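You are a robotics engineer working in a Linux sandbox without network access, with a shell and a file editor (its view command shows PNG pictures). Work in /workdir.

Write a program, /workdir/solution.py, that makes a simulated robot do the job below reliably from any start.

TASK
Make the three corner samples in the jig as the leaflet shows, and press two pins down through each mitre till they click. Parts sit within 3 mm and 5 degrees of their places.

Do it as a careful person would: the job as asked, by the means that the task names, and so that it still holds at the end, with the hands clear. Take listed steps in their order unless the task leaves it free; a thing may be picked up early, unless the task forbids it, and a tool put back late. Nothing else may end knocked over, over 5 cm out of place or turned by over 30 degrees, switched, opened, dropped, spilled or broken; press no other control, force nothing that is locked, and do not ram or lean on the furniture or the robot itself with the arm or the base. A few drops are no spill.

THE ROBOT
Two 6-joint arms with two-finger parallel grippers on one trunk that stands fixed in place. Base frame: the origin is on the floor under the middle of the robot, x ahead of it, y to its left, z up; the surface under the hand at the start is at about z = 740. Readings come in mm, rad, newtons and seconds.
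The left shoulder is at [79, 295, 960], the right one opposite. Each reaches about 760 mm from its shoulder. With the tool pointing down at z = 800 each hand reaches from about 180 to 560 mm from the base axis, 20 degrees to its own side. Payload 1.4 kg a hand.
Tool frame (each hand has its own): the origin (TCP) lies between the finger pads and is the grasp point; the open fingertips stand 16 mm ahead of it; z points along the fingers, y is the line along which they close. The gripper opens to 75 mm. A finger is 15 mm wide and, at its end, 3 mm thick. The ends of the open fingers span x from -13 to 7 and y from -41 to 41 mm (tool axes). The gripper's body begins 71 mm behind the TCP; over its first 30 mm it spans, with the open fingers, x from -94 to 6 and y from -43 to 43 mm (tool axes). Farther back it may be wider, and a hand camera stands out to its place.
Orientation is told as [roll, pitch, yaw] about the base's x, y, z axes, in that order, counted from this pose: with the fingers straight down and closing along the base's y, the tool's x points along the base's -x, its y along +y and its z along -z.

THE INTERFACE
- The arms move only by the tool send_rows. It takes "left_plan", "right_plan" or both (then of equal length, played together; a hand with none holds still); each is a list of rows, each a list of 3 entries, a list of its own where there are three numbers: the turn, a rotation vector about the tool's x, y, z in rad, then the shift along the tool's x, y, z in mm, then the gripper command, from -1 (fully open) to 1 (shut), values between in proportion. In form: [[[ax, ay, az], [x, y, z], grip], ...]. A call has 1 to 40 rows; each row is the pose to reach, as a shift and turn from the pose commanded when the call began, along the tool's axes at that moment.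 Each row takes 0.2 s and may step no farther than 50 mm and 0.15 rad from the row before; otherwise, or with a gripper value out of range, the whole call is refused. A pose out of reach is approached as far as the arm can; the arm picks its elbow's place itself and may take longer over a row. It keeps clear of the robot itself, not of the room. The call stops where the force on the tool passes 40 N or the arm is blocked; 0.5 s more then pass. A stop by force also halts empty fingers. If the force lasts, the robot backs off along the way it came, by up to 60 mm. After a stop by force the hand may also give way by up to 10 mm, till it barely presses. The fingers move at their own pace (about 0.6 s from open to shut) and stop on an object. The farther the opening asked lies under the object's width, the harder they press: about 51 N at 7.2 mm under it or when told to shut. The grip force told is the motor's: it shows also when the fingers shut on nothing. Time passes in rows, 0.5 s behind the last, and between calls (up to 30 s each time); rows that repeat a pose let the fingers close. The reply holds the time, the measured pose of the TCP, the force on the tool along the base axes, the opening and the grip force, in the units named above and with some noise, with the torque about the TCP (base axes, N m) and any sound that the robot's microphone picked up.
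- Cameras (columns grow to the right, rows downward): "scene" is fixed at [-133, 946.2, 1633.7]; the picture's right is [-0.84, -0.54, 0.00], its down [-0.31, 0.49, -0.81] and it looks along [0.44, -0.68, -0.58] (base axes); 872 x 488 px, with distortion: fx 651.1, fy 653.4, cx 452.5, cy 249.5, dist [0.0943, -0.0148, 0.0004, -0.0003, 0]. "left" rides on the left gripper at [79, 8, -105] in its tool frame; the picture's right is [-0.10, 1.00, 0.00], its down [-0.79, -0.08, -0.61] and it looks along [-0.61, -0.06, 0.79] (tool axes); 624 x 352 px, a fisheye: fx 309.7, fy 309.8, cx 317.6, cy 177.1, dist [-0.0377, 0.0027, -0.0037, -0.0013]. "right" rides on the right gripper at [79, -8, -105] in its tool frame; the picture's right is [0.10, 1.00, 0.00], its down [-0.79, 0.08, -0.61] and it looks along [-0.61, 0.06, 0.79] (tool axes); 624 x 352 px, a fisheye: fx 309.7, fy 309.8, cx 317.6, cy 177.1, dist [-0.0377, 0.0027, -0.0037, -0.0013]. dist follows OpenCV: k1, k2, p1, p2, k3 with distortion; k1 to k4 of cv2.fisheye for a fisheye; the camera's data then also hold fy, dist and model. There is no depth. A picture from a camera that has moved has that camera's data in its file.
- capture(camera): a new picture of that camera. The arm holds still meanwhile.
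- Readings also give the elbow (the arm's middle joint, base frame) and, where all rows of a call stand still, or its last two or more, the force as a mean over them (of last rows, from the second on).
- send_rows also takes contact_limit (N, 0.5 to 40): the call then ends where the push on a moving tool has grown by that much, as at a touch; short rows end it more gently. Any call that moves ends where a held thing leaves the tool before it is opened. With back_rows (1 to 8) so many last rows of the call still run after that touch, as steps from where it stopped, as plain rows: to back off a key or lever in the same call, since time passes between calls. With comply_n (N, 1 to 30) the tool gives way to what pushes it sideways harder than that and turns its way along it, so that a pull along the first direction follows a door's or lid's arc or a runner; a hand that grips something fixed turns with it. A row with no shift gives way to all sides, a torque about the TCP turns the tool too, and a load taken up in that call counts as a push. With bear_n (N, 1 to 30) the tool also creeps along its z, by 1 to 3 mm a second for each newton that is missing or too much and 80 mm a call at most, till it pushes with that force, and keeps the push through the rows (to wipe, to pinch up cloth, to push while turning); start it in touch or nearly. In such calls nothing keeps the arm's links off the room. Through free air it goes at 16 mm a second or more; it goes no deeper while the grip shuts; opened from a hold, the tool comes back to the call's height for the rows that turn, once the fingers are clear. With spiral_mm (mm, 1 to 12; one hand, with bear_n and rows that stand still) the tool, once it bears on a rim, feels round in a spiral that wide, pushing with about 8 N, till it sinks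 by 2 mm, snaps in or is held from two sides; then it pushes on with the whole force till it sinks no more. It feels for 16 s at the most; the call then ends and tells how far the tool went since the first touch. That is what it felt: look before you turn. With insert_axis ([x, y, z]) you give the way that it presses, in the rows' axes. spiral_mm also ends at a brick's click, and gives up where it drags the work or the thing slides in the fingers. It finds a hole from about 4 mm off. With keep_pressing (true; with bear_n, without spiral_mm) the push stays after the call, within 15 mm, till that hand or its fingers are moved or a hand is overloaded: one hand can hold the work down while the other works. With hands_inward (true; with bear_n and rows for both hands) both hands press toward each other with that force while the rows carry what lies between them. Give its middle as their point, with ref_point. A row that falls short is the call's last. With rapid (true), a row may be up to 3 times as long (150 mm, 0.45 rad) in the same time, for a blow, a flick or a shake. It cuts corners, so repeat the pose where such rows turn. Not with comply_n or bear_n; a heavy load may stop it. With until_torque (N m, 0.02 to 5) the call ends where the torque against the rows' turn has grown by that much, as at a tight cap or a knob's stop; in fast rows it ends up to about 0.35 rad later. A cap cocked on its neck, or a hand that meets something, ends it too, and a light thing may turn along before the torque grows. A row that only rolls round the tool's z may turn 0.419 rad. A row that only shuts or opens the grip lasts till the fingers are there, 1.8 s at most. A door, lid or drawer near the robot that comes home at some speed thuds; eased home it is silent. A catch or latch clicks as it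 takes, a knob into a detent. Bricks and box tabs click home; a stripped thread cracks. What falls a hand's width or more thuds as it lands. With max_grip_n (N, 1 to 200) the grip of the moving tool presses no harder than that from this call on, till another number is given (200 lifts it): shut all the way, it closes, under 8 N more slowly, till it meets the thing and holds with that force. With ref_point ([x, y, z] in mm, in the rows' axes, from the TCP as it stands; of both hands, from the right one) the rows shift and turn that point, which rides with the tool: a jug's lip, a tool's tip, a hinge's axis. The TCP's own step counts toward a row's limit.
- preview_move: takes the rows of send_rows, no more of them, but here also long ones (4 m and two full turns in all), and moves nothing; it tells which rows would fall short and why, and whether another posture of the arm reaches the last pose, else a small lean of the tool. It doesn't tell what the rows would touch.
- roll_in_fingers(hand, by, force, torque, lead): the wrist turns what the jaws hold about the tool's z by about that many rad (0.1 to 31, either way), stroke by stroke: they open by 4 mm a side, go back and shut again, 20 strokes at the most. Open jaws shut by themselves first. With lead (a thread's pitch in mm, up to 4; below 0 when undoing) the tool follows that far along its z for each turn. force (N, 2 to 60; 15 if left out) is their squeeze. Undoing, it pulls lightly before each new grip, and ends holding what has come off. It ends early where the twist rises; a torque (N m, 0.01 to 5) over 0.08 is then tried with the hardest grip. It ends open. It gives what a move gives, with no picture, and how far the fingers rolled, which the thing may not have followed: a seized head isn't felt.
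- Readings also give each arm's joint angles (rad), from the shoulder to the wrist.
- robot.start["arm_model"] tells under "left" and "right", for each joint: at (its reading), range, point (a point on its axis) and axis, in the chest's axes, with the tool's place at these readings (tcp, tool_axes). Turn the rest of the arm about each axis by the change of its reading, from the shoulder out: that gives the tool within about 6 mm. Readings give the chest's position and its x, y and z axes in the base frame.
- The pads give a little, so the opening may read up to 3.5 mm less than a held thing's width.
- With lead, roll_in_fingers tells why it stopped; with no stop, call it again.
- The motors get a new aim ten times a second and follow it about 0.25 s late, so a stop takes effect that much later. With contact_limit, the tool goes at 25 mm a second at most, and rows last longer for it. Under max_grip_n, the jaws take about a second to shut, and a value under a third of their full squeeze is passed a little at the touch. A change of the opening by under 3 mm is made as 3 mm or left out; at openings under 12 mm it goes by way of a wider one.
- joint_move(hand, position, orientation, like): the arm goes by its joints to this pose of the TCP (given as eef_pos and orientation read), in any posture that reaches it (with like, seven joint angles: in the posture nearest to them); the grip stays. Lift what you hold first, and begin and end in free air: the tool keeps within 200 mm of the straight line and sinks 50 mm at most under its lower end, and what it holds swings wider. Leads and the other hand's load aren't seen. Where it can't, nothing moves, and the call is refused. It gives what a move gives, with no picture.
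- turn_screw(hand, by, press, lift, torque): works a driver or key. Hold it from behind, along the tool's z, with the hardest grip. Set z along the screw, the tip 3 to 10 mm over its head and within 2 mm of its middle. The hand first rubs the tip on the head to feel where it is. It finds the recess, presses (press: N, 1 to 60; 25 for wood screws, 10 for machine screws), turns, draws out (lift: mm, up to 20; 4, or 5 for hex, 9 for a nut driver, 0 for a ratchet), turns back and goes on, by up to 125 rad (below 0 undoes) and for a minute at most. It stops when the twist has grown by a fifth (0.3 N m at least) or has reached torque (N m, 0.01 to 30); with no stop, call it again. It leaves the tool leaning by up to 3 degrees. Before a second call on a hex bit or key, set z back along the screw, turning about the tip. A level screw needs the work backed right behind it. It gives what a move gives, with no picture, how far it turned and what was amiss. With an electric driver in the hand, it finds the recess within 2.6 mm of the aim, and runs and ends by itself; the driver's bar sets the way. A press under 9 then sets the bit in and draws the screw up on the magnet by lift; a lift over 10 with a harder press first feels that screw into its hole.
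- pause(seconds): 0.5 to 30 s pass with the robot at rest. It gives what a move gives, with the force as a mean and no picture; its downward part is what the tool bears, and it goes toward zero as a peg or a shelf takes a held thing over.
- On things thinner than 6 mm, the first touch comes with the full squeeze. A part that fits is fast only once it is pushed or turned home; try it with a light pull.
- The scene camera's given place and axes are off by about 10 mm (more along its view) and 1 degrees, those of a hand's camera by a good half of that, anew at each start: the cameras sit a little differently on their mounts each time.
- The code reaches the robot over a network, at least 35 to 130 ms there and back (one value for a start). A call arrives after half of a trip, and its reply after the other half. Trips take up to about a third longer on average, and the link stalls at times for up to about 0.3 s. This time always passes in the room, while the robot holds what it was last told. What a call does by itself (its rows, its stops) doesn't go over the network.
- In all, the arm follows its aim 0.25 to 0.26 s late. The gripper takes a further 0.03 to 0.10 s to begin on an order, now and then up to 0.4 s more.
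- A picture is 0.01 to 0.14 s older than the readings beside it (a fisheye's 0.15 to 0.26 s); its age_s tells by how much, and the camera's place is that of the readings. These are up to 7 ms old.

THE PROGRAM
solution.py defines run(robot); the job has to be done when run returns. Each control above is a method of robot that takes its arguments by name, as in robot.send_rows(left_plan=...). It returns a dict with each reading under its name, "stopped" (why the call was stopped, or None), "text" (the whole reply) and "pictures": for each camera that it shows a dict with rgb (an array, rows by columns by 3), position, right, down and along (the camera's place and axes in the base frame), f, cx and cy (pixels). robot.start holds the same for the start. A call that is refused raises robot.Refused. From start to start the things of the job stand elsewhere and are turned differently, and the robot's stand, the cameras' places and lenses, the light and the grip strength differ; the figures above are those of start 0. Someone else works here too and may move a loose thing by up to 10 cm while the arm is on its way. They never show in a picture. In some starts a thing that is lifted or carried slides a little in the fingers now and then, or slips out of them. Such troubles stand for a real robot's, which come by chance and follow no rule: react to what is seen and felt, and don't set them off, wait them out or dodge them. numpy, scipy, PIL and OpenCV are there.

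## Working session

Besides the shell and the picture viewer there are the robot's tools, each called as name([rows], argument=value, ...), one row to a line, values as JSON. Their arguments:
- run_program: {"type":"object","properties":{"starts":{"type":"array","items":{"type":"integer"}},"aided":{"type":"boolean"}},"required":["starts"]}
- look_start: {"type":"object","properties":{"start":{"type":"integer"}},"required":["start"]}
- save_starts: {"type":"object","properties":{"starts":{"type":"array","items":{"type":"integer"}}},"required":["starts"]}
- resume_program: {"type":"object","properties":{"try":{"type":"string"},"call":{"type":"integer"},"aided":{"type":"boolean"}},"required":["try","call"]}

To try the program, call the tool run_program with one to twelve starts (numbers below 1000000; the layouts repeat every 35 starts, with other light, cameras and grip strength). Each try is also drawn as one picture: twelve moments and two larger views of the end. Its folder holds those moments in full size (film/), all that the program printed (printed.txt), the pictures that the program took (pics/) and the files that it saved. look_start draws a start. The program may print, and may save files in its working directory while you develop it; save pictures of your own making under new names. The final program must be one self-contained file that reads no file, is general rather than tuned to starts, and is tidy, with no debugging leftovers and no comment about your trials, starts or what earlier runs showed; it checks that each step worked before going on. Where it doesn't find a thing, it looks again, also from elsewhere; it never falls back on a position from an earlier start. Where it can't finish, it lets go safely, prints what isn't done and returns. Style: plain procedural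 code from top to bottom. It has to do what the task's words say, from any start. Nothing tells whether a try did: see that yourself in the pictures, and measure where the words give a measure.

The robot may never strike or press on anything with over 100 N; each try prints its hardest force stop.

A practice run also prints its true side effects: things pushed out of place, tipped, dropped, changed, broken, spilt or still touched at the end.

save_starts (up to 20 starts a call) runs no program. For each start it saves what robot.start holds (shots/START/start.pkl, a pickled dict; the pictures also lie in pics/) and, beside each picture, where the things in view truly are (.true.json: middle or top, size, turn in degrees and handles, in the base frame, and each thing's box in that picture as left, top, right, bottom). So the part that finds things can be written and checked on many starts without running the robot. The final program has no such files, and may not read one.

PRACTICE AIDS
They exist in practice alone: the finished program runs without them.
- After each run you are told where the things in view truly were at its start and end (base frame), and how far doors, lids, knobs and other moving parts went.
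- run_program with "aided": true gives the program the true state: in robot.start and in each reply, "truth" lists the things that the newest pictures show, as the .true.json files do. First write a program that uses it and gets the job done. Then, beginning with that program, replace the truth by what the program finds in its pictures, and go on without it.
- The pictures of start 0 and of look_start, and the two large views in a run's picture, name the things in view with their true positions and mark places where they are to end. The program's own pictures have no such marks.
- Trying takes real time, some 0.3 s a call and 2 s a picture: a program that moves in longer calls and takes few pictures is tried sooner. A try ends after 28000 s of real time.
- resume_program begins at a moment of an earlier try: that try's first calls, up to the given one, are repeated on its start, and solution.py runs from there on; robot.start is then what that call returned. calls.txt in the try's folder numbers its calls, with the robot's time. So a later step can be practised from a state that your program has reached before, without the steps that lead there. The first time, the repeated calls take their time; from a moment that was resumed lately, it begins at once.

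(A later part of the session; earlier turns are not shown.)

```bash
cd /workdir && cat src/e_plan.py src/g_legs.py
```

```text
# ---------------------------------------------------------------- keeping clear of things

def missing_legs():
    return [leg for leg in S['legs'] if leg['pose'] is None and all(S[hand]['holds'] is not leg for hand in HANDS)]


def obstacles(without=None):
    """All that stands in the room, in one set of solids."""
    items = [(S['board body'], EYE), (S['jig body'], S['jig']), (S['room body'], EYE), (S['shelf body'], inv(S['board']))]
    items += [(leg['body'], leg['pose']) for leg in S['legs'] if leg['pose'] is not None and leg is not without]
    items += [(S['pin body'], shift(top)) for top in S['pins'] if top is not None]
    items += [(S['unseen body'], EYE)] * S['seeking']
    corners = np.vstack([apply(T, body['corners']) for body, T in items])
    return {'planes': np.vstack([body['planes'][:, np.arange(8) % body['planes'].shape[1]] @ inv(T) for body, T in items]),
            'low': corners.min(1), 'high': corners.max(1), 'frame': np.vstack([apply(T, body['frame']) for body, T in items])}


def clearance(world, items, far=10.0):
    """The least distance between the items and the world's solids, up to far."""
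    least = far
    for body, T in items:
        points = apply(T, body['frame'])
        low, high = points.min(0) - far, points.max(0) + far
        near = ((world['high'] > low) & (world['low'] < high)).all(1)
        if near.any():
            others = world['frame'][world['frame'][:, 2] > low[2]]
            others = others[((others > low) & (others < high)).all(1)]
            least = min(least, depths(world['planes'][near], points).min(),
                        depths(body['planes'], apply(inv(T), others)).min(initial=far))
    return least


def hand_solids(T, gap):
    return hand_items(T, gap)[:2] + [(S['housing body'], T)]


def arm_clearance(world, hand, q):
    joints = apply(inv(S['board']), chain(hand, q)[1])
    return depths(world['planes'], np.vstack([np.linspace(joints[2], joints[3], 5), joints[4]])).min() - 50


def raised(hand, q, height):
    """Joint angles with the tool so much higher, and as much nearer as that takes."""
    T = forward(hand, q)
    inward = unit([60 - T[0, 3], 300 * SIDE[hand] - T[1, 3], 0])
    for pull in range(0, 200, 15):
        higher = inverse(hand, shift(height * UP + pull * inward) @ T)
        if joint_margins(higher).min() > 0.02:
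            return higher
    return q - [0, height / 450, 0, 0, 0, 0]


def route(hand, goal):
    """Joint angles from here to the goal, low but clear of all that is known."""
    arm, world = S[hand], obstacles()

    def room(q):
        T = tool_at(hand, q)
        held = [(arm['holds']['body'], T @ arm['grasp'])] if arm['holds'] else []
        return min(clearance(world, hand_solids(T, arm['gap']) + held, 30), arm_clearance(world, hand, q))

    ends = [(forward(hand, q)[:3, 3], room(q)) for q in (arm['q'], goal)]
    best = -np.inf, None
    for rise, fall in sorted(grid(*[[0, 40, 90, 160]] * 2).tolist(), key=sum):
        corners = [arm['q'], raised(hand, arm['q'], rise), raised(hand, goal, fall), goal]
        path = [q for a, b in zip(corners, corners[1:]) for q in between(hand, a, b, 22, 0.12)]
        spare = np.inf
        for q in path:
            place = forward(hand, q)[:3, 3]
            spare = min(spare, room(q) - min([28] + [0.7 * free - 1 + 0.12 * norm(place - end) for end, free in ends]))
            if spare < min(best[0], 0):
                break
        if spare > best[0]:
            best = spare, path
        if spare >= 0:
            break
    return best[1]


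# ---------------------------------------------------------------- choosing grasps

PAD = np.array([0.5, 0.0, 11.0])  # the point of the pads that is set on a leg
BACK_OFF = shift((0, 0, -45))
MOVE_COST = 3.0


def leg_grasps(kind):
    """Tool poses in a leg's frame, with the width that is gripped and a cost."""
    thick, wide, long = np.eye(3)[LEG_AXES[kind]]
    spots = [(thick, wide, w * wide + a * long, 17.8, 0.15 * (w > 5) + (a / 70) ** 2)
             for w in (10, 2) for a in range(-40, 31, 10) if a < 26 + w]
    spots += [(wide, thick, t * thick + a * long, 29.8, 0.3 + (a / 70) ** 2) for t in (-2, 2) for a in (-35, -20, -5, 10)]
    corners = S['leg body'][kind, 'red']['corners'].reshape(-1, 3)
    grasps = []
    for closing, other, spot, width, cost in spots:
        for angle in np.radians(np.arange(0, 360, 10)):
            z = np.cos(angle) * long + np.sin(angle) * other
            if ((corners - spot) @ z).min() > -56:
                for y in (closing, -closing):
                    R = np.column_stack([np.cross(y, z), y, z])
                    grasps.append((pose(R, spot - R @ PAD), width, cost))
    return dict(zip(('pose', 'width', 'cost'), map(np.array, zip(*grasps))))


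def posture_cost(q):
    """Grows as the arm stretches out, the wrist rolls aside or a joint nears its stop."""
    tight = np.maximum(0.35 - joint_margins(q), 0) / 0.25
    return (tight ** 2).sum(-1) + np.maximum(1.15 - q[..., 2], 0) ** 2 * 1.5 + 0.4 * (q[..., 4] - np.pi / 2) ** 2


def tools_at(place, grasps):
    """The tool's poses for grasps of a leg at a place; a skew turns each about its pads."""
    T = place['pose'] @ grasps
    pads = T[..., :3, :3] @ PAD + T[..., :3, 3]
    T[..., :3, :3] = place.get('skew', np.eye(3)) @ T[..., :3, :3]
    T[..., :3, 3] = pads - T[..., :3, :3] @ PAD
    return T


def rough_costs(place, grasps):
    """For each hand and grasp at a place: a cost by lean and posture, endless where it clearly cannot be had."""
    T = tools_at(place, grasps['pose'])
    costs = np.full((2, len(T)), np.inf, np.float32)
    lowest = (T[:, 2, :3] @ S['housing body']['corners'][:, :8].reshape(-1, 3).T).min(1) + T[:, 2, 3]
    tips = T[:, 2, 3] + 16 * T[:, 2, 2] - 6 * np.abs(T[:, 2, 0]) - np.abs(T[:, 2, 1]) * (grasps['width'] / 2 + 5)
    usable = np.nonzero((T[:, 2, 2] < 0.05) & (np.abs(T[:, 2, 1]) < 0.8) & (np.minimum(lowest, tips) > place['floor']))[0]
    lean = np.arccos(np.clip(-T[usable, 2, 2], -1, 1))
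    for k, hand in enumerate(HANDS):
        q = inverse(hand, S[hand]['stand'] @ T[usable])
        cost = place['cost'] + grasps['cost'][usable] + 0.7 * lean ** 2 + posture_cost(q) + 0.25
        costs[k, usable] = np.where(joint_margins(q).min(1) > -0.05, cost, np.inf)
    return costs.ravel()


def true_cost(world, place, hand, T, width, least=1.0):
    """What posture and nearness to things add at this tool pose; endless if the tool cannot come, grip and go."""
    way = [joints_for(hand, shift(step) @ T) for step in place['way']] + [joints_for(hand, T @ BACK_OFF)]
    q = joints_for(hand, T)
    if q is None or any(other is None for other in way) or arm_clearance(world, hand, q) < 0:
        return np.inf
    opening = width + place['spread']
    poses = [(T @ shift((0, 0, -back)), opening) for back in (0, 15, 30, 45)] + [(T, width)]
    free = 10.0
    for tool, gap in poses + [(shift(step) @ T, width) for step in place['way']]:
        free = min(free, clearance(world, hand_solids(tool, gap)))
        if free < least:
            return np.inf
    return max(map(posture_cost, way + [q])) - posture_cost(inverse(hand, S[hand]['stand'] @ T)) + (max(7 - free, 0) / 5) ** 2


def seat_places(leg):
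    """Ways to leave a leg in its seat. An upright slides down the rest of its pocket by itself. Where the arm is too
    short to hold a lying leg level, that is set askew on the near edge of its channel and tipped in."""
    if leg['kind'] == 'upright':
        return [{'pose': shift(lift * UP) @ seat(leg), 'cost': 0.05 * (lift - 20), 'spread': 9, 'floor': POCKET_RIM,
                 'way': [(0, 3, 52 - lift), (-40, 8, 58 - lift)], 'seat': True} for lift in (20, 26, 31)]
    places = []
    for tilt, extra in grid(np.radians([0, 3, 5.5, 8, 11, 14, 17, 20, 24, 28]), [0, 2]):
        x = -min(17 * tilt, 1.7) * (tilt > 0.06)
        lift = extra if x == 0 else 4.7 - 1.07 * x + extra / 2
        places.append({'pose': seat(leg) @ pose(rot_y(-tilt), (x, 0, lift)), 'cost': 12 * tilt + 0.2 * extra, 'spread': 9, 'tilt': tilt,
                       'floor': CHANNEL_RIM, 'way': [(0, 1.5, 21 - lift), (-30, 1.5, 27 - lift)], 'seat': True})
    return places


def start_places(leg, skewed):
    """The leg where it is. Jaws that come askew straighten it as they shut, which lets the arm reach farther."""
    long = leg['pose'][:3, LEG_AXES[leg['kind']][2]]
    skews = grid([0, 0.25, -0.25, 0.5, -0.5] if abs(long[2]) < 0.5 else [0], [0, 0.3, -0.3, 0.55, -0.55])
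    lift = 50 if leg['kind'] == 'upright' and norm((leg['pose'] - seat(leg))[:2, 3]) < 10 else 25
    return [{'pose': leg['pose'], 'skew': rot_z(yaw) @ rot_vec(long * roll), 'cost': (2 + 8 * np.hypot(roll, yaw)) * bool(roll or yaw),
             'spread': 14 + 30 * np.hypot(roll, yaw), 'floor': -9, 'way': [(0, 0, lift)]} for roll, yaw in (skews if skewed else skews[:1])]


def resting_places(leg, world, R):
    """Free places on the board where the leg can be set down to be gripped anew: on its square end, or as it lies."""
    standing = np.eye(3) if leg['kind'] == 'upright' else rot_x(np.pi / 2)
    up = np.eye(3)[np.abs(R[2]).argmax()] * np.sign(R[2, np.abs(R[2]).argmax()])
    level = rot_vec(unit(np.cross(R @ up, UP)) * np.arccos(np.clip(R[2] @ up, -1, 1))) @ R
    places = []
    for R in [standing] + [level] * int(standing[2] @ up < 0.5):
        height = -(leg['body']['frame'] @ R[2]).min()
        for x, y in np.vstack([grid([-120], np.arange(-240, 241, 60)), grid([-30, 50], [-245, 240])]):
            for yaw in np.radians(np.arange(0, 360, 30)):
                T = pose(rot_z(yaw) @ R, (x, y, height))
                if clearance(world, [(leg['body'], shift((0, 0, 8)) @ T)], 8) > 7:
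                    places.append({'pose': T, 'cost': 0.0, 'spread': 14, 'floor': 0, 'way': [(0, 0, 25)]})
    return places


def cheapest_moves(costs, starts, goals):
    """The cheapest chain of (place, grasp, next place) from the first rows of costs to the next ones, by way of the rest."""
    ahead = np.full(len(costs), np.inf, np.float32)
    ahead[starts:starts + goals] = 0
    layers = []
    for _ in range(1 if len(costs) == starts + goals else 4):
        carry = costs + ahead[:, None]
        total = costs + carry.min(0) + MOVE_COST
        layers.append((carry, total))
        ahead = total.min(1)
        first = ahead[:starts].copy()
        ahead[:starts], ahead[starts:starts + goals] = np.inf, 0
        if first.min() < MOVE_COST * (len(layers) + 1) + 2:
            break
    place, moves = first.argmin(), []
    for carry, total in layers[::-1]:
        if not starts <= place < starts + goals:
            grasp = total[place].argmin()
            moves.append((place, grasp, carry[:, grasp].argmin()))
            place = moves[-1][2]
    return first.min(), moves


def plan_move(leg):
    """The next move that brings the leg toward its seat: hand, grasp, width, from where and to where. None if none does."""
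    grasps, world, seats = S['grasps'][leg['kind']], obstacles(leg), seat_places(leg)
    count, found = len(grasps['cost']), None
    for skewed, by_rests in ((False, False), (False, True), (True, True)):
        starts = start_places(leg, skewed)
        places = starts + seats + (resting_places(leg, world, leg['pose'][:3, :3]) if by_rests else [])
        costs = np.array([rough_costs(place, grasps) for place in places])
        columns = np.nonzero(np.isfinite(costs).sum(0) > 1)[0]
        costs, checked = costs[:, columns], set()
        while len(columns):
            total, moves = cheapest_moves(costs, len(starts), len(seats))
            unchecked = {(place, grasp) for a, grasp, b in moves for place in (a, b)} - checked
            if total == np.inf or not unchecked:
                break
            for place, grasp in unchecked:
                k, g = divmod(columns[grasp], count)
                T = tools_at(places[place], grasps['pose'][g])
                costs[place, grasp] += true_cost(world, places[place], HANDS[k], T, grasps['width'][g]) - 0.25
            checked |= unchecked
        if len(columns) and total < np.inf:
            k, g = divmod(columns[moves[0][1]], count)
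            found = {'hand': HANDS[k], 'grasp': grasps['pose'][g], 'width': grasps['width'][g], 'from': places[moves[0][0]],
                     'to': places[moves[0][2]], 'cost': total, 'moves': len(moves), 'checked': len(checked)}
            if total < 2 * MOVE_COST + 2.5 or by_rests:
                break
    return found


def destination(hand, wanted):
    """The wanted place if the leg, as it now sits in the fingers, can be put there; else the best other one, if any."""
    arm, leg, world = S[hand], S[hand]['holds'], obstacles()
    grasp = {'pose': inv(arm['grasp'])[None], 'width': np.array([arm['width']]), 'cost': np.zeros(1)}

    def cost(place):
        return true_cost(world, place, hand, place['pose'] @ grasp['pose'][0], arm['width'], -1.5)

    if wanted and cost(wanted) < np.inf:
        return wanted
    note('  other destination')
    places = seat_places(leg) * bool(wanted and 'seat' in wanted)
    places += [dict(place, cost=20.0) for place in resting_places(leg, world, (tool_now(hand) @ arm['grasp'])[:3, :3])]
    rough = [rough_costs(place, grasp)[HANDS.index(hand)] for place in places]
    return next((places[k] for k in np.argsort(rough) if rough[k] < np.inf and cost(places[k]) < np.inf), None)


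# ---------------------------------------------------------------- getting about

def travel(hand, q):
    """Goes to joint angles on a way that is clear of things. After a stop, the arm first regains its bearings."""
    arm = S[hand]
    if arm['stopped']:
        follow(hand, between(hand, arm['q'], raised(hand, arm['q'], 60), 20))
        jump(hand, arm['q'])
    return follow(hand, route(hand, q))


def move_to(hand, T):
    q = joints_for(hand, T)
    return q is not None and travel(hand, q)


def slide_to(hand, T, step=10.0):
    path = line(hand, T, step)
    return path is not None and follow(hand, path)


def rise(hand):
    """Takes the hand up over the highest leg, while one is sought and might stand anywhere."""
    low = 150 - tool_now(hand)[2, 3]
    if low > 15 and S['seeking']:
        follow(hand, between(hand, S[hand]['q'], raised(hand, S[hand]['q'], low), 20))


def parked(hand):
    return inverse(hand, tool_pose((250, 430 * SIDE[hand], 1020), 0.5 * SIDE[hand]))


def park(hand):
    if np.abs(parked(hand) - S[hand]['q']).max() > 0.1:
        rise(hand)
        travel(hand, parked(hand))


# ---------------------------------------------------------------- handling the legs

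def fit_leg(leg, T, pictures, spread, reaches):
    """Refines a leg's pose T in located pictures; spread is its doubt along and about the board's axes."""
    others = [item for item in world_items() if item[0] is not leg['body']]
    backdrops = [seen_from(picture['pose'], others) + picture['own'] for picture in pictures]
    axes = np.kron(np.eye(2), T[:3, :3])

    def views(X):
        return [(picture, seen_from(picture['pose'], [(leg['body'], X)]) + backdrop, (0,))
                for picture, backdrop in zip(pictures, backdrops)]

    return refine(T, views, axes.T @ firmness(*spread) @ axes, reaches)


def fit_grasp(hand, picture, grasp):
    """Refines the held leg's pose in the tool's frame."""
    arm = S[hand]
    backdrop = seen_from(picture['pose'], world_items()) + seen_from(arm['mount'], hand_items(EYE, arm['gap']))
    axes = np.kron(np.eye(2), grasp[:3, :3])

    def views(X):
        return [(picture, seen_from(arm['mount'], [(arm['holds']['body'], X)]) + backdrop, (0,))]

    return refine(grasp, views, axes.T @ firmness(2, 0.4, 2, 0.01, 0.04, 0.01) @ axes, (10, 5, 3))


def still_held(hand):
    """Tells whether the leg is still in the fingers, and measures how it sits there: it may have slid."""
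    arm = S[hand]
    if arm['gap'] < 10:
        note('  LOST', arm['gap'], extra())
        arm['holds']['last seen'], arm['holds'] = tool_now(hand)[:3, 3], None
        return False
    picture = look(hand)
    fit = fit_grasp(hand, picture, arm['grasp'])
    if fit['score'] < 0.85 * arm['grasp score'] or norm(offset(fit['pose'], arm['grasp']) / np.repeat([2.5, 0.05], 3)) > 1:
        slid = [fit_grasp(hand, picture, shift((x, 0, z)) @ turned_about(PAD, (0, turn, 0)) @ arm['grasp'])
                for x, z, turn in grid([-8, 0, 8], [-4, 5], [-0.2, 0, 0.2])]
        note('  slid?', '%.2f' % fit['score'], '%.2f' % max(other['score'] for other in slid))
        fit = max([fit] + slid, key=lambda other: other['score'] + 0.06 * (other is fit))
    note('  grasp', DEV['n'], '%.2f %d' % (fit['score'], fit['due']), mm(offset(fit['pose'], arm['grasp'])))
    if fit['score'] > 0.2:
        arm['grasp'], arm['grasp score'] = fit['pose'], fit['score']
    return True


def between_pads(grasp):
    """A leg's pose in the tool's frame, once the pads have squared and centred it."""
    k = np.abs(grasp[1, :3]).argmax()
    grasp = turned_about(PAD, np.cross(grasp[:3, k] * np.sign(grasp[1, k]), (0, 1, 0))) @ grasp
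    return shift((0, -grasp[1, 3], 0)) @ grasp


def back_off(hand):
    T = tool_now(hand)
    return slide_to(hand, T @ BACK_OFF) or slide_to(hand, T @ shift((0, 0, -25)))


def pick(leg, move, fresh):
    """Grips a leg and lifts it. If it isn't there, its pose is forgotten; a fresh pose outweighs a poor close view."""
    hand, arm = move['hand'], S[move['hand']]
    arm['opening'], leg['last seen'] = move['width'] + move['from']['spread'], leg['pose'][:3, 3]
    T = tools_at(move['from'], move['grasp'])
    move_to(hand, T @ BACK_OFF)
    for _ in range(2):
        fit = fit_leg(leg, leg['pose'], [look(hand)], (3, 3, 0.3, 0.01, 0.01, 0.08), (12, 6, 3))
        note('  leg', DEV['n'], '%.2f %d' % (fit['score'], fit['due']), mm(offset(fit['pose'], leg['pose'])))
        if fit['score'] > 0.27:
            leg['pose'] = fit['pose']
        elif fit['score'] < 0.17 and not fresh:
            slide_to(hand, T @ BACK_OFF)
            leg['pose'] = None
            return False
        T = tools_at(dict(move['from'], pose=leg['pose']), move['grasp'])
        slide_to(hand, T @ shift((0, 0, -14)))
    slide_to(hand, T)
    settle(hand, T, PAD, (1.5, 1.2, 0.03), 6)
    grasp, leg['pose'] = inv(tool_now(hand)) @ leg['pose'], None
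    set_gap(hand, 0.0)
    note('  gap', arm['gap'], mm(offset(tool_now(hand), T)))
    if abs(arm['gap'] - move['width'] + 1) > 3.5:
        set_gap(hand, move['width'] + move['from']['spread'])
        back_off(hand)
        return False
    arm.update({'holds': leg, 'grasp': between_pads(grasp), 'grasp score': 0.4, 'width': move['width']})
    slide_to(hand, shift(move['from']['way'][0]) @ T)
    return still_held(hand)


def carry_to(hand, T):
    return slide_to(hand, T @ inv(S[hand]['grasp']))


def held_pose(hand):
    return tool_now(hand) @ S[hand]['grasp']


def leading(hand, point, force):
    """How far the joints' aims have to lead for a point of the tool to push with that force."""
    return board_jacobian(hand, point)[:3].T @ force / STIFFNESS * 1.13e-3


def shake(hand, point, miss, force):
    """Presses a point of the tool down lightly and urges it to all sides with a force, most of all against its miss."""
    arm = S[hand]
    sink = np.linalg.solve(board_jacobian(hand, point), [0, 0, -1, 0, 0, 0]) * [0, 1, 1, 0, 0, 0]
    middle = arm['q'] + leading(hand, point, np.r_[np.clip(-0.35 * miss[:2], -1.2, 1.2), -1.5])
    middle += SLIDING_LAG * np.sign(sink) * (np.abs(sink) > 0.0007)
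    circle = [middle + leading(hand, point, [-force * np.cos(a), force * np.sin(a), 0]) for a in np.arange(9) * np.pi / 4]
    send(hand, [middle] + circle + [middle])


def hover(hand, T, point, within):
    """Brings the held leg to T, with most care for one point of it."""
    carry_to(hand, T)
    settle(hand, T @ inv(S[hand]['grasp']), apply(S[hand]['grasp'], point), (within, 1.5, 0.015), 8)


def enter_pocket(hand, place, aside):
    """Leads the held upright's foot into its pocket. Tells whether it will slide home when it is let go."""
    home, foot = seat(S[hand]['holds']), (0, 0, -50)
    hover(hand, shift((aside - 0.5, 0.5, 49)) @ home, foot, 0.8)
    carry_to(hand, shift((aside - 0.5, 0, 36)) @ home)
    for force in (1.5, 1.5, 2.5, 2.5, 0):
        miss = apply(held_pose(hand), foot) - apply(home, foot)
        note('  foot', miss, S[hand]['force'], legtruth(hand))
        if miss[2] < 39.3:
            carry_to(hand, place['pose'])
            return True
        if force:
            shake(hand, apply(S[hand]['grasp'], foot), miss - (aside, 0, 0), force)
    return miss[2] < 43.2 and norm(miss[:2]) < 4


def enter_channel(hand, place, aside):
    """Lowers the held lying leg into its channel, or onto the near edge of it. Tells whether it got there."""
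    foot, goal = (0, 0, -9), shift((aside / 2, 0, 0)) @ place['pose']
    lift = goal[2, 3] - seat(S[hand]['holds'])[2, 3]
    hover(hand, shift((0, 1, max(14 - lift, 4.5))) @ goal, foot, 0.6)
    note('  above', mm(offset(held_pose(hand), goal)))
    carry_to(hand, shift((0, 0.5, -1.5)) @ goal)
    for force in (1.5, 1.5, 0):
        miss = apply(held_pose(hand), foot) - apply(goal, foot)
        note('  down', 'tilt %.0f lift %.1f' % (np.degrees(place['tilt']), lift), miss, S[hand]['force'], legtruth(hand))
        if miss[2] < 2 and miss[0] < 2:
            return True
        if force:
            shake(hand, apply(S[hand]['grasp'], foot), miss, force)
    return miss[2] + lift < 11 and abs(miss[0]) < 4


def tip_in(hand):
    """Barely frees a lying leg that leans in its channel, and strokes its top upright with the nearer finger's tip."""
    arm = S[hand]
    set_gap(hand, arm['width'] + 3.7)
    note('  free', arm['gap'], legtruth(hand))
    T, elbow = tool_now(hand), min(arm['q'][2], 0.9)
    tip = np.array([0.3 - 6.2 * np.sign(T[2, 0]), -np.sign(T[0, 1]) * arm['gap'] / 2, 16])
    for x, z in ((-10, 110), (-3.5, 118)):
        goal = apply(S['jig'], (JIG_X + x, apply(T, tip)[1], z))
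        tools = [pose(rot_y(-more) @ T[:3, :3], goal) @ shift(-tip) for more in np.arange(0, 0.2, 0.015)]
        tool = next((tool for tool in tools if joints_toward(hand, tool)[2] > elbow), tools[-1])
        follow(hand, between(hand, arm['q'], joints_toward(hand, tool), 2.5))
        note('  tip', apply(T, tip) - (JIG_X, 0, 0), apply(tool_now(hand), tip) - (JIG_X, 0, 0), legtruth(hand))


def seat_guesses(leg):
    """Poses in which a leg may be left in its seat or stuck above it."""
    if leg['kind'] == 'upright':
        return [shift(lift * UP) @ seat(leg) for lift in range(0, 43, 7)]
    return [seat(leg) @ pose(rot_y(-tilt), (x, 0, lift))
            for tilt, x, lift in ((0, 0, 0), (0.2, -1.5, 5.5), (0.42, -2, 5.3), (0.65, -1.5, 4), (-0.25, 0.4, 1.7), (0, 0, 6))]


def check_seat(leg, pictures):
    """Looks, from more sides while that is unclear, whether the leg is all the way down in its seat, or stuck above it."""
    guesses, leg['pose'] = seat_guesses(leg), seat(leg)
    for _ in range(3):
        look_for(apply(leg['pose'], LEG_SPOTS[::20] @ LIKE_UPRIGHT[leg['kind']][:3, :3]) * (1, 1, 0) + SAMPLE_TOP * UP, 170, pictures)
        fits = [fit_leg(leg, guess, pictures, (0.3, 0.5, 0.6, 0.008, 0.015, 0.008), (5, 3)) for guess in guesses]
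        home = [norm(offset(fit['pose'], guesses[0]) / [2.5, 2.5, 2.2, 0.05, 0.09, 0.05]) < 1 for fit in fits]
        yes, no = [max([fit['score'] for fit, there in zip(fits, home) if there == side], default=0) for side in (True, False)]
        note('  sits', DEV['n'], np.array([fit['score'] for fit in fits]), np.array(home) * 1, mm(offset(fits[0]['pose'], guesses[0])), legtruth(None, leg))
        if max(yes, no) > 0.3 and abs(yes - no) > 0.07:
            break
    leg['seated'] = yes > max(no - 0.03, 0.22)
    leg['pose'] = guesses[0] if leg['seated'] else max(fits, key=lambda fit: fit['score'])['pose'] if no > 0.27 else None


def put(hand, wanted):
    """Sets the held leg down at a place or, where that cannot be done, at a resting place."""
    arm, leg, place = S[hand], S[hand]['holds'], wanted
    for attempt, aside in enumerate((0, 0, -2.5, 2.5, 0, 0)):
        place = destination(hand, place if attempt < 4 else None)
        if place is None:
            break
        for k, step in enumerate(place['way'][::-1]):
            (slide_to if k else move_to)(hand, shift(step) @ place['pose'] @ inv(arm['grasp']))
            if not still_held(hand):
                return
        if destination(hand, place) is not place:
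            continue
        if 'seat' in place:
            reached = (enter_pocket if leg['kind'] == 'upright' else enter_channel)(hand, place, aside)
        else:
            hover(hand, shift(12 * UP) @ place['pose'], (0, 0, -45 * (leg['kind'] == 'upright')), 3)
            carry_to(hand, shift(-1.5 * UP) @ place['pose'])
            reached = held_pose(hand)[2, 3] < place['pose'][2, 3] + 5
        if reached:
            break
        send(hand, [arm['q']])
        carry_to(hand, shift(12 * UP) @ held_pose(hand))
    send(hand, [arm['q']])
    leg['pose'] = held_pose(hand)
    leg['last seen'], arm['holds'] = leg['pose'][:3, 3], None
    if place and 'tilt' in place and leg['pose'][2, 3] > seat(leg)[2, 3] + 3.5:
        note('  lean', legtruth(hand, leg))
        tip_in(hand)
    set_gap(hand, arm['width'] + (place['spread'] if place else 14))
    note('  open', legtruth(hand, leg))
    back_off(hand)
    if place and 'seat' in place:
        check_seat(leg, [look(hand)])
    else:
        fit = fit_leg(leg, leg['pose'], [look(hand)], (3, 3, 3, 0.05, 0.05, 0.05), (12, 6, 3))
        note('  rests', DEV['n'], '%.2f %d' % (fit['score'], fit['due']), mm(offset(fit['pose'], leg['pose'])))
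        leg['pose'] = at_rest(fit['pose']) if fit['score'] > 0.24 and 'seat' not in wanted else None


def seat_leg(leg):
    """Brings a leg to its seat, by as many moves as that takes."""
    for _ in range(8):
        fresh = leg['pose'] is None
        if fresh:
            find_again(leg)
        move = None if leg['pose'] is None or leg['seated'] else plan_move(leg)
        note(leg['kind'], leg['colour'], 't %.0f' % S['reply']['clock'], move and describe(leg, move))
        if move is None:
            return
        park(OTHER[move['hand']])
        if pick(leg, move, fresh):
            put(move['hand'], move['to'])
        if leg['seated']:
            return
```

```bash
cd /workdir && cat src/h_pins.py src/i_run.py src/c_models.py exp/full.py
```

```text
# ---------------------------------------------------------------- seeing the pins

def summit(scores):
    """The place of the highest score, to a fraction of a cell, and that score."""
    i, j = np.array(np.unravel_index(scores[1:-1, 1:-1].argmax(), np.array(scores.shape) - 2)) + 1
    trios = scores[i - 1:i + 2, j], scores[i, j - 1:j + 2]
    return np.array([i, j]) + [np.clip((a - c) / min(a - 2 * b + c, -1e-6) / 2, -0.5, 0.5) for a, b, c in trios], scores[i, j]


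def tip_scores(picture, centre, along):
    """How well a thin bar that runs along a direction ends at each half pixel about centre."""
    v, u = np.meshgrid(np.arange(-24, 24.1, 0.5), np.arange(-18, 18.1, 0.5), indexing='ij')
    uv = centre + v[..., None] * along + u[..., None] * [along[1], -along[0]]
    patch = sample(picture['soft'], uv)
    stands_out = norm((patch - median_filter(patch, (1, 23, 1))) @ (np.eye(3) * 2 - 1 / 3))
    material = cast(seen_from(picture['pose'], world_items()) + picture['own'], pixel_rays(picture, uv.reshape(-1, 2)))[2]
    seen = cv2.erode((material == MATERIAL['blue']).reshape(u.shape).astype(np.uint8), np.ones((5, 13), np.uint8)) * 1.0
    v, u = np.meshgrid(np.arange(-9, 9.1, 0.5), np.arange(-4.5, 4.6, 0.5), indexing='ij')
    bar, flanks = np.exp(-(u / 1.5) ** 2), (np.abs(u) > 2.4) * 1.0
    end, shaft, beyond, beside = [correlate(stands_out * seen, w) / (correlate(seen, w) + 0.1 * w.sum()) for w in (
        bar * (v < 0) * (v > -3.1), bar * (v < 0), bar * (v > 0) * (v < 3.1), flanks * (v < 3))]
    scores = np.minimum(end, 1.3 * shaft) - beyond + 0.5 * (np.minimum(shaft, 1.3 * end) - 2 * beside)
    return (scores * cv2.erode(seen, np.ones((9, 1), np.uint8)))[20:-20, 18:-18]


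def correct_tip(pin, rates, miss, noise):
    """Takes a measurement into what is known of a held pin's tip."""
    gain = pin['doubt'] @ rates.T @ np.linalg.inv(rates @ pin['doubt'] @ rates.T + noise ** 2 * np.eye(len(miss)))
    pin['tip'], pin['doubt'] = pin['tip'] + gain @ miss, pin['doubt'] - gain @ rates @ pin['doubt']


def loosen_tip(pin, across, along):
    shank = np.outer(*[unit(pin['tip'] - pin['head'])] * 2)
    pin['doubt'] = pin['doubt'] + across ** 2 * (np.eye(3) - shank) + along ** 2 * shank


def see_tip(hand, pin, picture):
    """Measures the held pin's tip against the blue of the board. Tells whether it was seen."""
    view = inv(S[hand]['mount'])
    end = pin['tip'] - 1.0 * unit(pin['tip'] - pin['head'])  # the very point is too thin to show
    centre, head = project(picture, apply(view, [end, pin['head']]))
    along = unit(centre - head)
    rates = np.array([along, [along[1], -along[0]]]) @ (project(picture, apply(view, end + 0.01 * np.eye(3))) - centre).T / 0.01
    place, score = summit(tip_scores(picture, centre, along))
    note('    tip', DEV['n'], place / 2 - [14, 9], '%.0f' % score)
    if score > 10:
        correct_tip(pin, rates, place / 2 - [14, 9], 0.3)
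    return score > 10


def see_hole(picture, name, pin):
    """Measures a hole in a sample's top, unless the hand or the pin hides it."""
    view, hole = inv(picture['pose']), S['holes'][name]
    shank = project(picture, apply(view @ picture['tool'], np.linspace(pin['head'], pin['tip'], 20)))
    hidden = cast(picture['own'], unit(apply(view, hole + grid([-2.5, 2.5], [-2.5, 2.5], [0]))))[1].max() >= 0
    if hidden or norm(shank - project(picture, apply(view, hole))).min() < 6.5:
        return
    patch = sample(picture['soft'], project(picture, apply(view, hole + grid(*[np.arange(-4, 4.1, 0.25)] * 2, [0]))))
    odd = (norm(patch - np.median(patch, 0)) / norm(np.median(patch, 0))).reshape(33, 33)
    place, strength = summit((cv2.GaussianBlur(odd, (0, 0), 2.5) - cv2.GaussianBlur(odd, (0, 0), 7))[8:-8, 8:-8])
    if strength > 0.06 and np.abs(place - 8).max() < 7.4:
        S['holes'][name] = hole + np.r_[place * 0.25 - 2, 0] * min(strength / 0.2, 0.85)
    note('    hole', DEV['n'], place * 0.25 - 2, '%.2f' % strength, (S['holes'][name] - [JIG_X, STATION_Y[name[0]] + HOLES_Y[name[1]], 0])[:2])


# ---------------------------------------------------------------- handling the pins

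HEAD_IN_HAND = np.array([1.5, 0.0, 11.5])
SHOULDER = np.eye(6)[1]
PIN_SEARCH = [(0, 0), (0, 0), (-1.3, 0), (1.3, 0), (0, 1.2), (0, -1.2), (0, 0), (-2.4, 0), (-1.2, 1.2), (-1.2, -1.2),
              (1.2, 1.2), (1.2, -1.2), (2.4, 0), (0, 0)]


def pin_yaw(world, hand, head, pitch, heights):
    """The least cost, and its yaw, for a pitched tool that has a pin's head at these heights over a place."""
    towards, best = head - apply(inv(S['board']), (60, 300 * SIDE[hand], 0)), (np.inf, 0.0)
    for turn in (0, 0.3, -0.3, 0.6, -0.6, 1.0, -1.0):
        yaw = np.arctan2(towards[1], towards[0]) + turn
        T = tool_pose(head, yaw, pitch) @ shift(-HEAD_IN_HAND)
        way = [joints_for(hand, shift(height * UP) @ T) for height in heights]
        cost = np.inf if any(q is None for q in way) else 0.3 * turn ** 2 + 0.3 * yaw ** 2 + max(map(posture_cost, way))
        if cost < best[0] and clearance(world, hand_solids(shift(min(heights) * UP) @ T, 12)) > 0.5:
            best = cost, yaw
    return best


def plan_pin(k, name):
    """The hand and its pitch for a pin and a hole, with its yaw at each of them. None if no hand reaches both."""
    world, least, plan = obstacles(), np.inf, None
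    for pitch in np.arange(0, 1.01, 0.1):
        for hand in HANDS if 4 * pitch ** 2 < least else ():
            cost, yaw = pin_yaw(world, hand, S['holes'][name] + PIN_LENGTH * UP, pitch, (-14, 16))
            pick_cost, pick_yaw = pin_yaw(world, hand, S['pins'][k], pitch, (0, 30))
            if 4 * pitch ** 2 + cost + 0.4 * pick_cost < least:
                least, plan = 4 * pitch ** 2 + cost + 0.4 * pick_cost, (hand, pitch, pick_yaw, yaw)
    return plan


def holds_pin(hand):
    return 1.0 < S[hand]['gap'] < 5


def take_pin(hand, k, yaw, pitch):
    """Draws a pin from the strip by its head. Gives what is known of it in the tool's frame, or None."""
    top = S['pins'][k]
    T = tool_pose(top, yaw, pitch) @ shift(-HEAD_IN_HAND)
    for lower in (0, 1, 2):
        S[hand]['opening'] = 14.0
        move_to(hand, shift(30 * UP) @ T)
        look(hand)
        slide_to(hand, T)
        for _ in range(2):
            settle(hand, shift(-lower * UP) @ T, HEAD_IN_HAND, (0.8, 0.8, 0.02), 6)
            tool = look(hand)['tool']
        head, tip = apply(inv(tool), [top, top - PIN_LENGTH * UP]) * [1, 0, 1]
        set_gap(hand, 0.0)
        if not holds_pin(hand):
            set_gap(hand, 14.0)
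        slide_to(hand, shift(22 * UP) @ T, 5)
        note('  take', k, 'gap', S[hand]['gap'], apply(inv(tool), top))
        if holds_pin(hand):
            S['pins'][k], pin = None, {'head': head, 'tip': tip, 'doubt': np.zeros((3, 3))}
            loosen_tip(pin, 1.5, 0.4)
            return pin
    return None


def inspect_pin(hand, pin, R, y):
    """Holds the pin before the blue between the strip and the jig, with the tool turned to R, and measures its tip."""
    ray = R @ unit(pin['tip'] - S[hand]['mount'][:3, 3])
    for distance in (85, 110):
        tip = np.array([-8, y + 50 * ray[1], 0]) - distance * ray
        if move_to(hand, pose(R, tip) @ shift(-pin['tip'])) and holds_pin(hand) and see_tip(hand, pin, look(hand)):
            return


def upright_turn(hand, pin, name, yaw, pitch):
    """The tool's turn that stands the held pin upright over its hole, as nearly as the arm allows."""
    shank = pin['tip'] - pin['head']
    for more in np.linspace(np.clip(np.arctan2(shank[0], shank[2]) - pitch, -0.35, 0.35), 0, 4):
        R = tool_pose(UP, yaw, pitch + more)[:3, :3]
        if all(joints_for(hand, pose(R, S['holes'][name] + height * UP) @ shift(-pin['head'])) is not None for height in (7, 41)):
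            break
    return R


def shoulder_fall(hand, point):
    """The way that a point of the tool rises with the shoulder, for each mm of height, and the mm that it sinks per rad."""
    rate = board_jacobian(hand, point)[:3, 1]
    return rate / rate[2], -rate[2]


def aim_pin(hand, pin, name, R, aside):
    """Holds the pin's tip where the shoulder alone will bring it down on the hole. Gives the tip's height."""
    for attempt in range(9):
        picture = look(hand)
        see_hole(picture, name, pin)
        tip, slope = apply(picture['tool'], pin['tip']), shoulder_fall(hand, pin['tip'])[0]
        miss = S['holes'][name] + aside + 4.5 * slope - tip
        across = (miss - slope * miss[2])[:2]
        if attempt == 8 or norm(across) < 0.3 + 0.04 * attempt and abs(miss[2]) < 2.5:
            note('   aimed', attempt, DEV['n'], across, aside)
            return tip[2] - SAMPLE_TOP
        goal = pose(R, apply(tool_now(hand), pin['tip']) + miss) @ shift(-pin['tip'])
        settle(hand, goal, pin['tip'], (0.3, 1.8, 0.06), 6, slope)
        send(hand, [S[hand]['q']])


def dip(hand, point, depth):
    """Lowers a point of the tool by the shoulder alone, softly."""
    arm, depth = S[hand], np.clip(depth, 2, 14)
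    leads = np.linspace(max(arm['lag'][1], SLIDING_LAG[1]), SLIDING_LAG[1] + depth / shoulder_fall(hand, point)[1], int(depth / 1.5) + 2)
    send(hand, [arm['aim'] + SHOULDER * (lead - arm['lag'][1]) for lead in leads])


def enter_hole(hand, pin, name, R, aside):
    """Sets the held pin's tip on its hole. Tells whether it went in; if not, it is lifted off again."""
    if not move_to(hand, pose(R, S['holes'][name] + 16 * UP) @ shift(-pin['tip'])) or not holds_pin(hand):
        return False
    dip(hand, pin['tip'], aim_pin(hand, pin, name, R, aside) + 4)
    for again in (True, False):
        tool = look(hand)['tool']
        miss = apply(tool, pin['tip']) - S['holes'][name]
        note('   dip', DEV['n'], miss, S[hand]['lag'][1], pin_truth(name))
        if not (again and -2.8 < miss[2] < -1.2):
            break
        dip(hand, pin['tip'], 4.5)
    if miss[2] < -2.8:
        return True
    correct_tip(pin, tool[2:3, :3], -miss[2:], 0.4)
    loosen_tip(pin, 0.8, 0.1)
    send(hand, [S[hand]['q'] - SHOULDER * (SLIDING_LAG[1] + 12 / shoulder_fall(hand, pin['tip'])[1])] * 2)
    return False


def sink_pin(hand, pin, name, R):
    """Leads the entered pin on through the mitre, swaying it where it catches. Gives its head's height at the end."""
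    hole = S['holes'][name]
    T = pose(R, hole) @ shift(-pin['head'])
    slide_to(hand, shift(18 * UP) @ T, 3)
    slide_to(hand, shift(10 * UP) @ T, 3)
    for turn in range(13):
        head = apply(look(hand)['tool'], pin['head']) - hole
        note('   sink', turn, head, S[hand]['force'], pin_truth(name))
        if head[2] < 13.5 or turn == 12:
            return head[2]
        circle = [rot_z(2.1 * (turn + part)) @ (1.0 + 0.2 * turn, 0, head[2] - 2) for part in (0.5, 1)]
        follow(hand, [joints_toward(hand, shift(place) @ T) for place in circle], leading(hand, pin['head'], -2.5 * UP))


def push_down(hand, T, point):
    """Pushes harder and harder with a point of the tool that is at T, till a click is heard."""
    arm, q, lead = S[hand], joints_toward(hand, T), leading(hand, point, -UP)
    for force in range(4, 33, 4):
        if not S['clicked']:
            send(hand, between(hand, arm['aim'], q + lead * force, 6) + [q + lead * force])
            note('   push', force, apply(tool_now(hand), point) - apply(T, point), arm['force'], arm['gap'], extra())
    send(hand, between(hand, arm['aim'], joints_toward(hand, shift(-5 * UP) @ T), 20))


def press_pin(hand, name, height, yaw, pitch):
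    """Presses a standing pin with the shut fingertips. Gives the height at which they came to rest."""
    spot = np.array([min(0.3 + 16 * pitch, 5.6), 0, 16])
    T = tool_pose(S['holes'][name], yaw, pitch) @ shift(-spot)
    slide_to(hand, shift((height + 8) * UP) @ T)
    set_gap(hand, 0.0)
    for _ in range(2):
        look(hand)
        settle(hand, shift((height + 3.5) * UP) @ T, spot, (0.7, 1.5, 0.03), 6)
    push_down(hand, shift((height - 2) * UP) @ T, spot)
    return apply(look(hand)['tool'], spot)[2] - SAMPLE_TOP


def drive_pin(hand, pin, name, R, yaw, pitch):
    """Pushes an entered pin down by its head as far as that goes, and presses it home. Tells whether it clicked."""
    height = sink_pin(hand, pin, name, R)
    T = pose(R, S['holes'][name] + height * UP) @ shift(-pin['head'])
    settle(hand, T, pin['head'], (0.6, 2, 0.05), 4)
    push_down(hand, shift(-2 * UP) @ T, pin['head'])
    height = apply(look(hand)['tool'], pin['head'])[2] - SAMPLE_TOP
    note('   after', DEV['n'], height, pin_truth(name))
    send(hand, [S[hand]['q']])
    set_gap(hand, 12.0)
    slide_to(hand, shift(6 * UP) @ T)
    for _ in range(3):
        if not S['clicked'] and height > 2.5:
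            height = press_pin(hand, name, height, yaw, pitch)
            note('   pressed', DEV['n'], S['clicked'], height, pin_truth(name))
    slide_to(hand, shift(22 * UP) @ tool_now(hand))
    return S['clicked']


def set_pin(k, name):
    """Brings a pin from the strip through a hole. Tells whether it clicked home."""
    plan = plan_pin(k, name)
    note('pin', name, plan and (plan[0], np.round(plan[1:], 2)), 't %.0f' % S['reply']['clock'])
    if plan is None:
        return False
    hand, pitch, pick_yaw, yaw = plan
    park(OTHER[hand])
    pin, S['clicked'] = take_pin(hand, k, pick_yaw, pitch), False
    for aside in PIN_SEARCH if pin else ():
        inspect_pin(hand, pin, tool_pose(UP, pick_yaw, pitch)[:3, :3], PIN_PLACES[k][1])
        if not holds_pin(hand):
            note('  PIN LOST', extra())
            break
        R = upright_turn(hand, pin, name, yaw, pitch)
        if enter_hole(hand, pin, name, R, rot_z(yaw) @ (*aside, 0)):
            return drive_pin(hand, pin, name, R, yaw, pitch)
    return False


# ---------------------------------------------------------------- the job

def station_legs(colour):
    return [leg for leg in S['legs'] if leg['colour'] == colour]


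def do_job():
    """The leaflet's steps: the uprights, the lying legs, the outer pins and the inner pins."""
    survey()
    for kind in LEG_AXES:
        for colour in 2 * LEG_COLOURS:
            upright, lying = station_legs(colour)
            leg = upright if kind == 'upright' else lying
            if not leg['seated'] and (leg is upright or upright['seated']):
                seat_leg(leg)
    from_left = sorted(S['holes'], key=lambda name: -S['holes'][name][1])
    for name in S['holes']:
        if all(leg['seated'] for leg in station_legs(name[0])) and set_pin(from_left.index(name), name):
            S['pinned'].append(name)


def run(robot):
    begin(robot)
    do_job()
    for hand in HANDS:
        park(hand)
    undone = [f"the {leg['colour']} {leg['kind']} leg is not in the jig" for leg in S['legs'] if not leg['seated']]
    undone += [f"the {colour} sample's {('outer', 'inner')[k]} pin is not home" for colour, k in S['holes']
               if (colour, k) not in S['pinned']]
    print('Not done: ' + '; '.join(undone) + '.' if undone else 'All three samples are made and pinned.')


# ---------------------------------------------------------------- the things of the job

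LEG_COLOURS = ('red', 'grey', 'black')
STATION_Y = {'red': -125.0, 'grey': 0.0, 'black': 125.0}
BEADS = {'red': 'gold', 'grey': 'grey', 'black': 'silver'}
LEG_AXES = {'upright': [0, 1, 2], 'lying': [0, 2, 1]}  # the axes along its thickness, its width and its length
JIG_X = 60.4
POCKET_RIM, CHANNEL_RIM, SAMPLE_TOP = 56.4, 98.7, 111.5
HOLES_Y = (43.0, 34.0)  # along a lying leg, from its middle
PIN_PLACES = [np.array([-60.0, 100.0 - 40 * k, 25.0]) for k in range(6)]  # the tops of their heads
PIN_LENGTH = 25.0


def wall(axis, a0, a1, inner, outer, z0, z1):
    """A wall along an axis, with a lead-in on its inner side."""
    lead = inner + 2.1 * np.sign(outer - inner)
    return prism(axis, a0, a1, [(inner, z0), (outer, z0), (outer, z1), (lead, z1), (inner, z1 - 2.3)])


def board_body():
    wood = [box(-71.8, -47.6, -112.2, 112.2, 0, 11.6)]
    for x, inward in ((6.1, 1), (114.4, -1)):
        for s in (1, -1):
            wood += [box(x, x + 30.3 * inward, 204.2 * s, 198.9 * s, 0, 5.7),
                     box(x, x + 5.3 * inward, 198.9 * s, 173.9 * s, 0, 5.7)]
    for x, y in ((-90, 300), (-5, 370), (80, 335)):
        for s in (1, -1):
            wood += [wall(0, x - 17.4, x + 17.4, y + 15.1 * s, y + 23.1 * s, 0, 21.8),
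                     wall(1, y - 15.1, y + 15.1, x + 9.4 * s, x + 17.4 * s, 0, 21.8),
                     wall(1, -368.2, -290.5, x + 0.4 + 9.4 * s, x + 0.4 + 17.4 * s, 0, 24.7)]
        wood += [wall(0, x - 9, x + 9.8, -360.2, -368.2, 0, 24.7), box(x - 9, x + 9.8, -360.2, -290.5, 0, 7.1),
                 box(x + 2.3, x + 9.8, -360.2, -290.5, 7.1, 13.4)]
    flat = [(box(-164.5, 164.5, -429.6, 429.6, -9, 0), 'blue'), (box(-215, 420, -440, 440, -40, -9), 'green')]
    return make_body(flat + [(corners, 'wood') for corners in wood])


def jig_body():
    x, half, outer = JIG_X, 9.43, 17.4
    wood, patches = [box(15.5, 104.7, -194.9, 194.9, 0, 11.4)], []
    for colour, y in STATION_Y.items():
        wood += [wall(0, x - outer, x + outer, y + 50.3, y + 58.2, 11.4, POCKET_RIM),
                 box(x - outer, x + outer, y - 57.9, y + 19.7, 11.4, 81.4),
                 box(x + 1.95, x + half, y - 50, y + 19.7, 81.4, 87.3),
                 wall(0, x - half, x + half, y - 50, y - 57.9, 81.4, CHANNEL_RIM)]
        for s in (1, -1):
            wood += [wall(1, y + 19.7, y + 50.3, x + half * s, x + outer * s, 11.4, POCKET_RIM),
                     wall(1, y - 57.9, y + 19.7, x + half * s, x + outer * s, 81.4, CHANNEL_RIM)]
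        patches.append((box(20.5, 36.5, y - 25, y + 15, 11.4, 11.7), 'black' if colour == 'black' else colour + ' patch'))
    return make_body([(corners, 'wood') for corners in wood] + patches)


def leg_body(kind, colour):
    """A leg about its middle, with the axes that it has in the jig."""
    order = LEG_AXES[kind]
    profile = ([(0, 0), (23.8, 0), (23.8, 15.4), (20.7, 17.7), (0, 17.7)],
               [(23.8, 8), (29.8, 8), (29.8, 11), (23.8, 15.4)])  # (from the outer face, from the back)
    body = make_body([(np.array([(9 - v, 15 - u, a) for u, v in part for a in (-50, 50 - u)])[:, order], colour)
                      for part in profile], step=2.5)
    back, outer, end = np.moveaxis(body['planes'][:, :, order], -1, 0)
    if colour == 'red':
        body['material'][(back > 0.9) | (outer < -0.9)] = MATERIAL['brown']
    body['material'][0, (back[0] < -0.7) & (outer[0] < -0.4)] = MATERIAL[BEADS[colour]]
    body['material'][np.abs(end) > 0.5] = MATERIAL['cut']
    return body


def seat(leg):
    """Where a leg belongs."""
    y = STATION_Y[leg['colour']]
    middle = (JIG_X, y + 35, SAMPLE_TOP - 50) if leg['kind'] == 'upright' else (JIG_X, y, SAMPLE_TOP - 15)
    return S['jig'] @ shift(middle)


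def finger_body(side):
    # Each section: z, the near and the far edge's x, the pad's y at those edges, and the back's y.
    sections = [(16, 6.5, -5.9, 0, 0, 2.8), (-10.7, 6.4, -28.5, 0, 0.7, 7.6), (-40.7, 6.5, -56.3, 1.4, 2.8, 20),
                (-53, 6.8, -80, 2, 3.6, 23.2)]
    rings = [np.array([(near, a, z), (near, back, z), (far, b, z), (far, b + 0.7 * (back - a), z)]) * [1, side, 1]
             for z, near, far, a, b, back in sections]
    return dict(make_body([(np.vstack(pair), 'hand') for pair in zip(rings, rings[1:])], step=2.5), **{'outline only': True})


def build_models():
    S['board body'], S['jig body'] = board_body(), jig_body()
    S['leg body'] = {(kind, colour): leg_body(kind, colour) for kind in ('upright', 'lying') for colour in LEG_COLOURS}
    S['finger body'] = {side: finger_body(side) for side in (1, -1)}
    S['root body'] = {side: make_body([(box(-94, 9, 2 * side, 25 * side, -75, -53.01), 'hand')], 8) for side in (1, -1)}
    S['palm body'] = make_body([(box(-96, 14, -50, 50, -100, -66), 'hand')], 8)
    S['pin body'] = make_body([(box(-2, 2, -2, 2, -PIN_LENGTH, 0), 'hand')])
    S['housing body'] = make_body([(box(*sides), 'hand') for sides in (
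        (-99, 14, -52, 52, -104, -53), (-81, -7, -37, 37, -205, -104), (14, 65, -16, 16, -122, -94),
        (61, 105, -26, 26, -134, -88))], 12)
    S['shelf body'] = make_body([(box(-200, 150, -420, 420, 600, 905), 'hand')], 12)
    S['room body'] = make_body([(box(-215, 700, -900, 900, -60, -9), 'green'), (box(-215, 0, 495, 680, -9, 25), 'green'),
                                (prism(1, -220, 220, [(225, -9), (430, -9), (430, 256), (350, 256)]), 'wood')], 12)
    S['unseen body'] = make_body([(box(-215, 260, -470, 520, -9, 100), 'green')])
    S['grasps'] = {kind: leg_grasps(kind) for kind in LEG_AXES}


def hand_items(T, gap):
    """The fingers, their roots and the palm of a tool at T."""
    return [(S[part][side], T @ shift((0, side * gap / 2, 0))) for part in ('finger body', 'root body')
            for side in (1, -1)] + [(S['palm body'], T)]
_run=run
def run(robot):
    start_dev(robot); t=time.time()
    try: _run(robot)
    finally:
        save_state(); save_sends(); _print('seated',[int(l['seated']) for l in S['legs']],'pinned',len(S['pinned']),'t %.0f'%S['reply']['clock'],'pics',DEV['n'],'cpu %.0f real %.0f'%(time.process_time(),time.time()-t))
```

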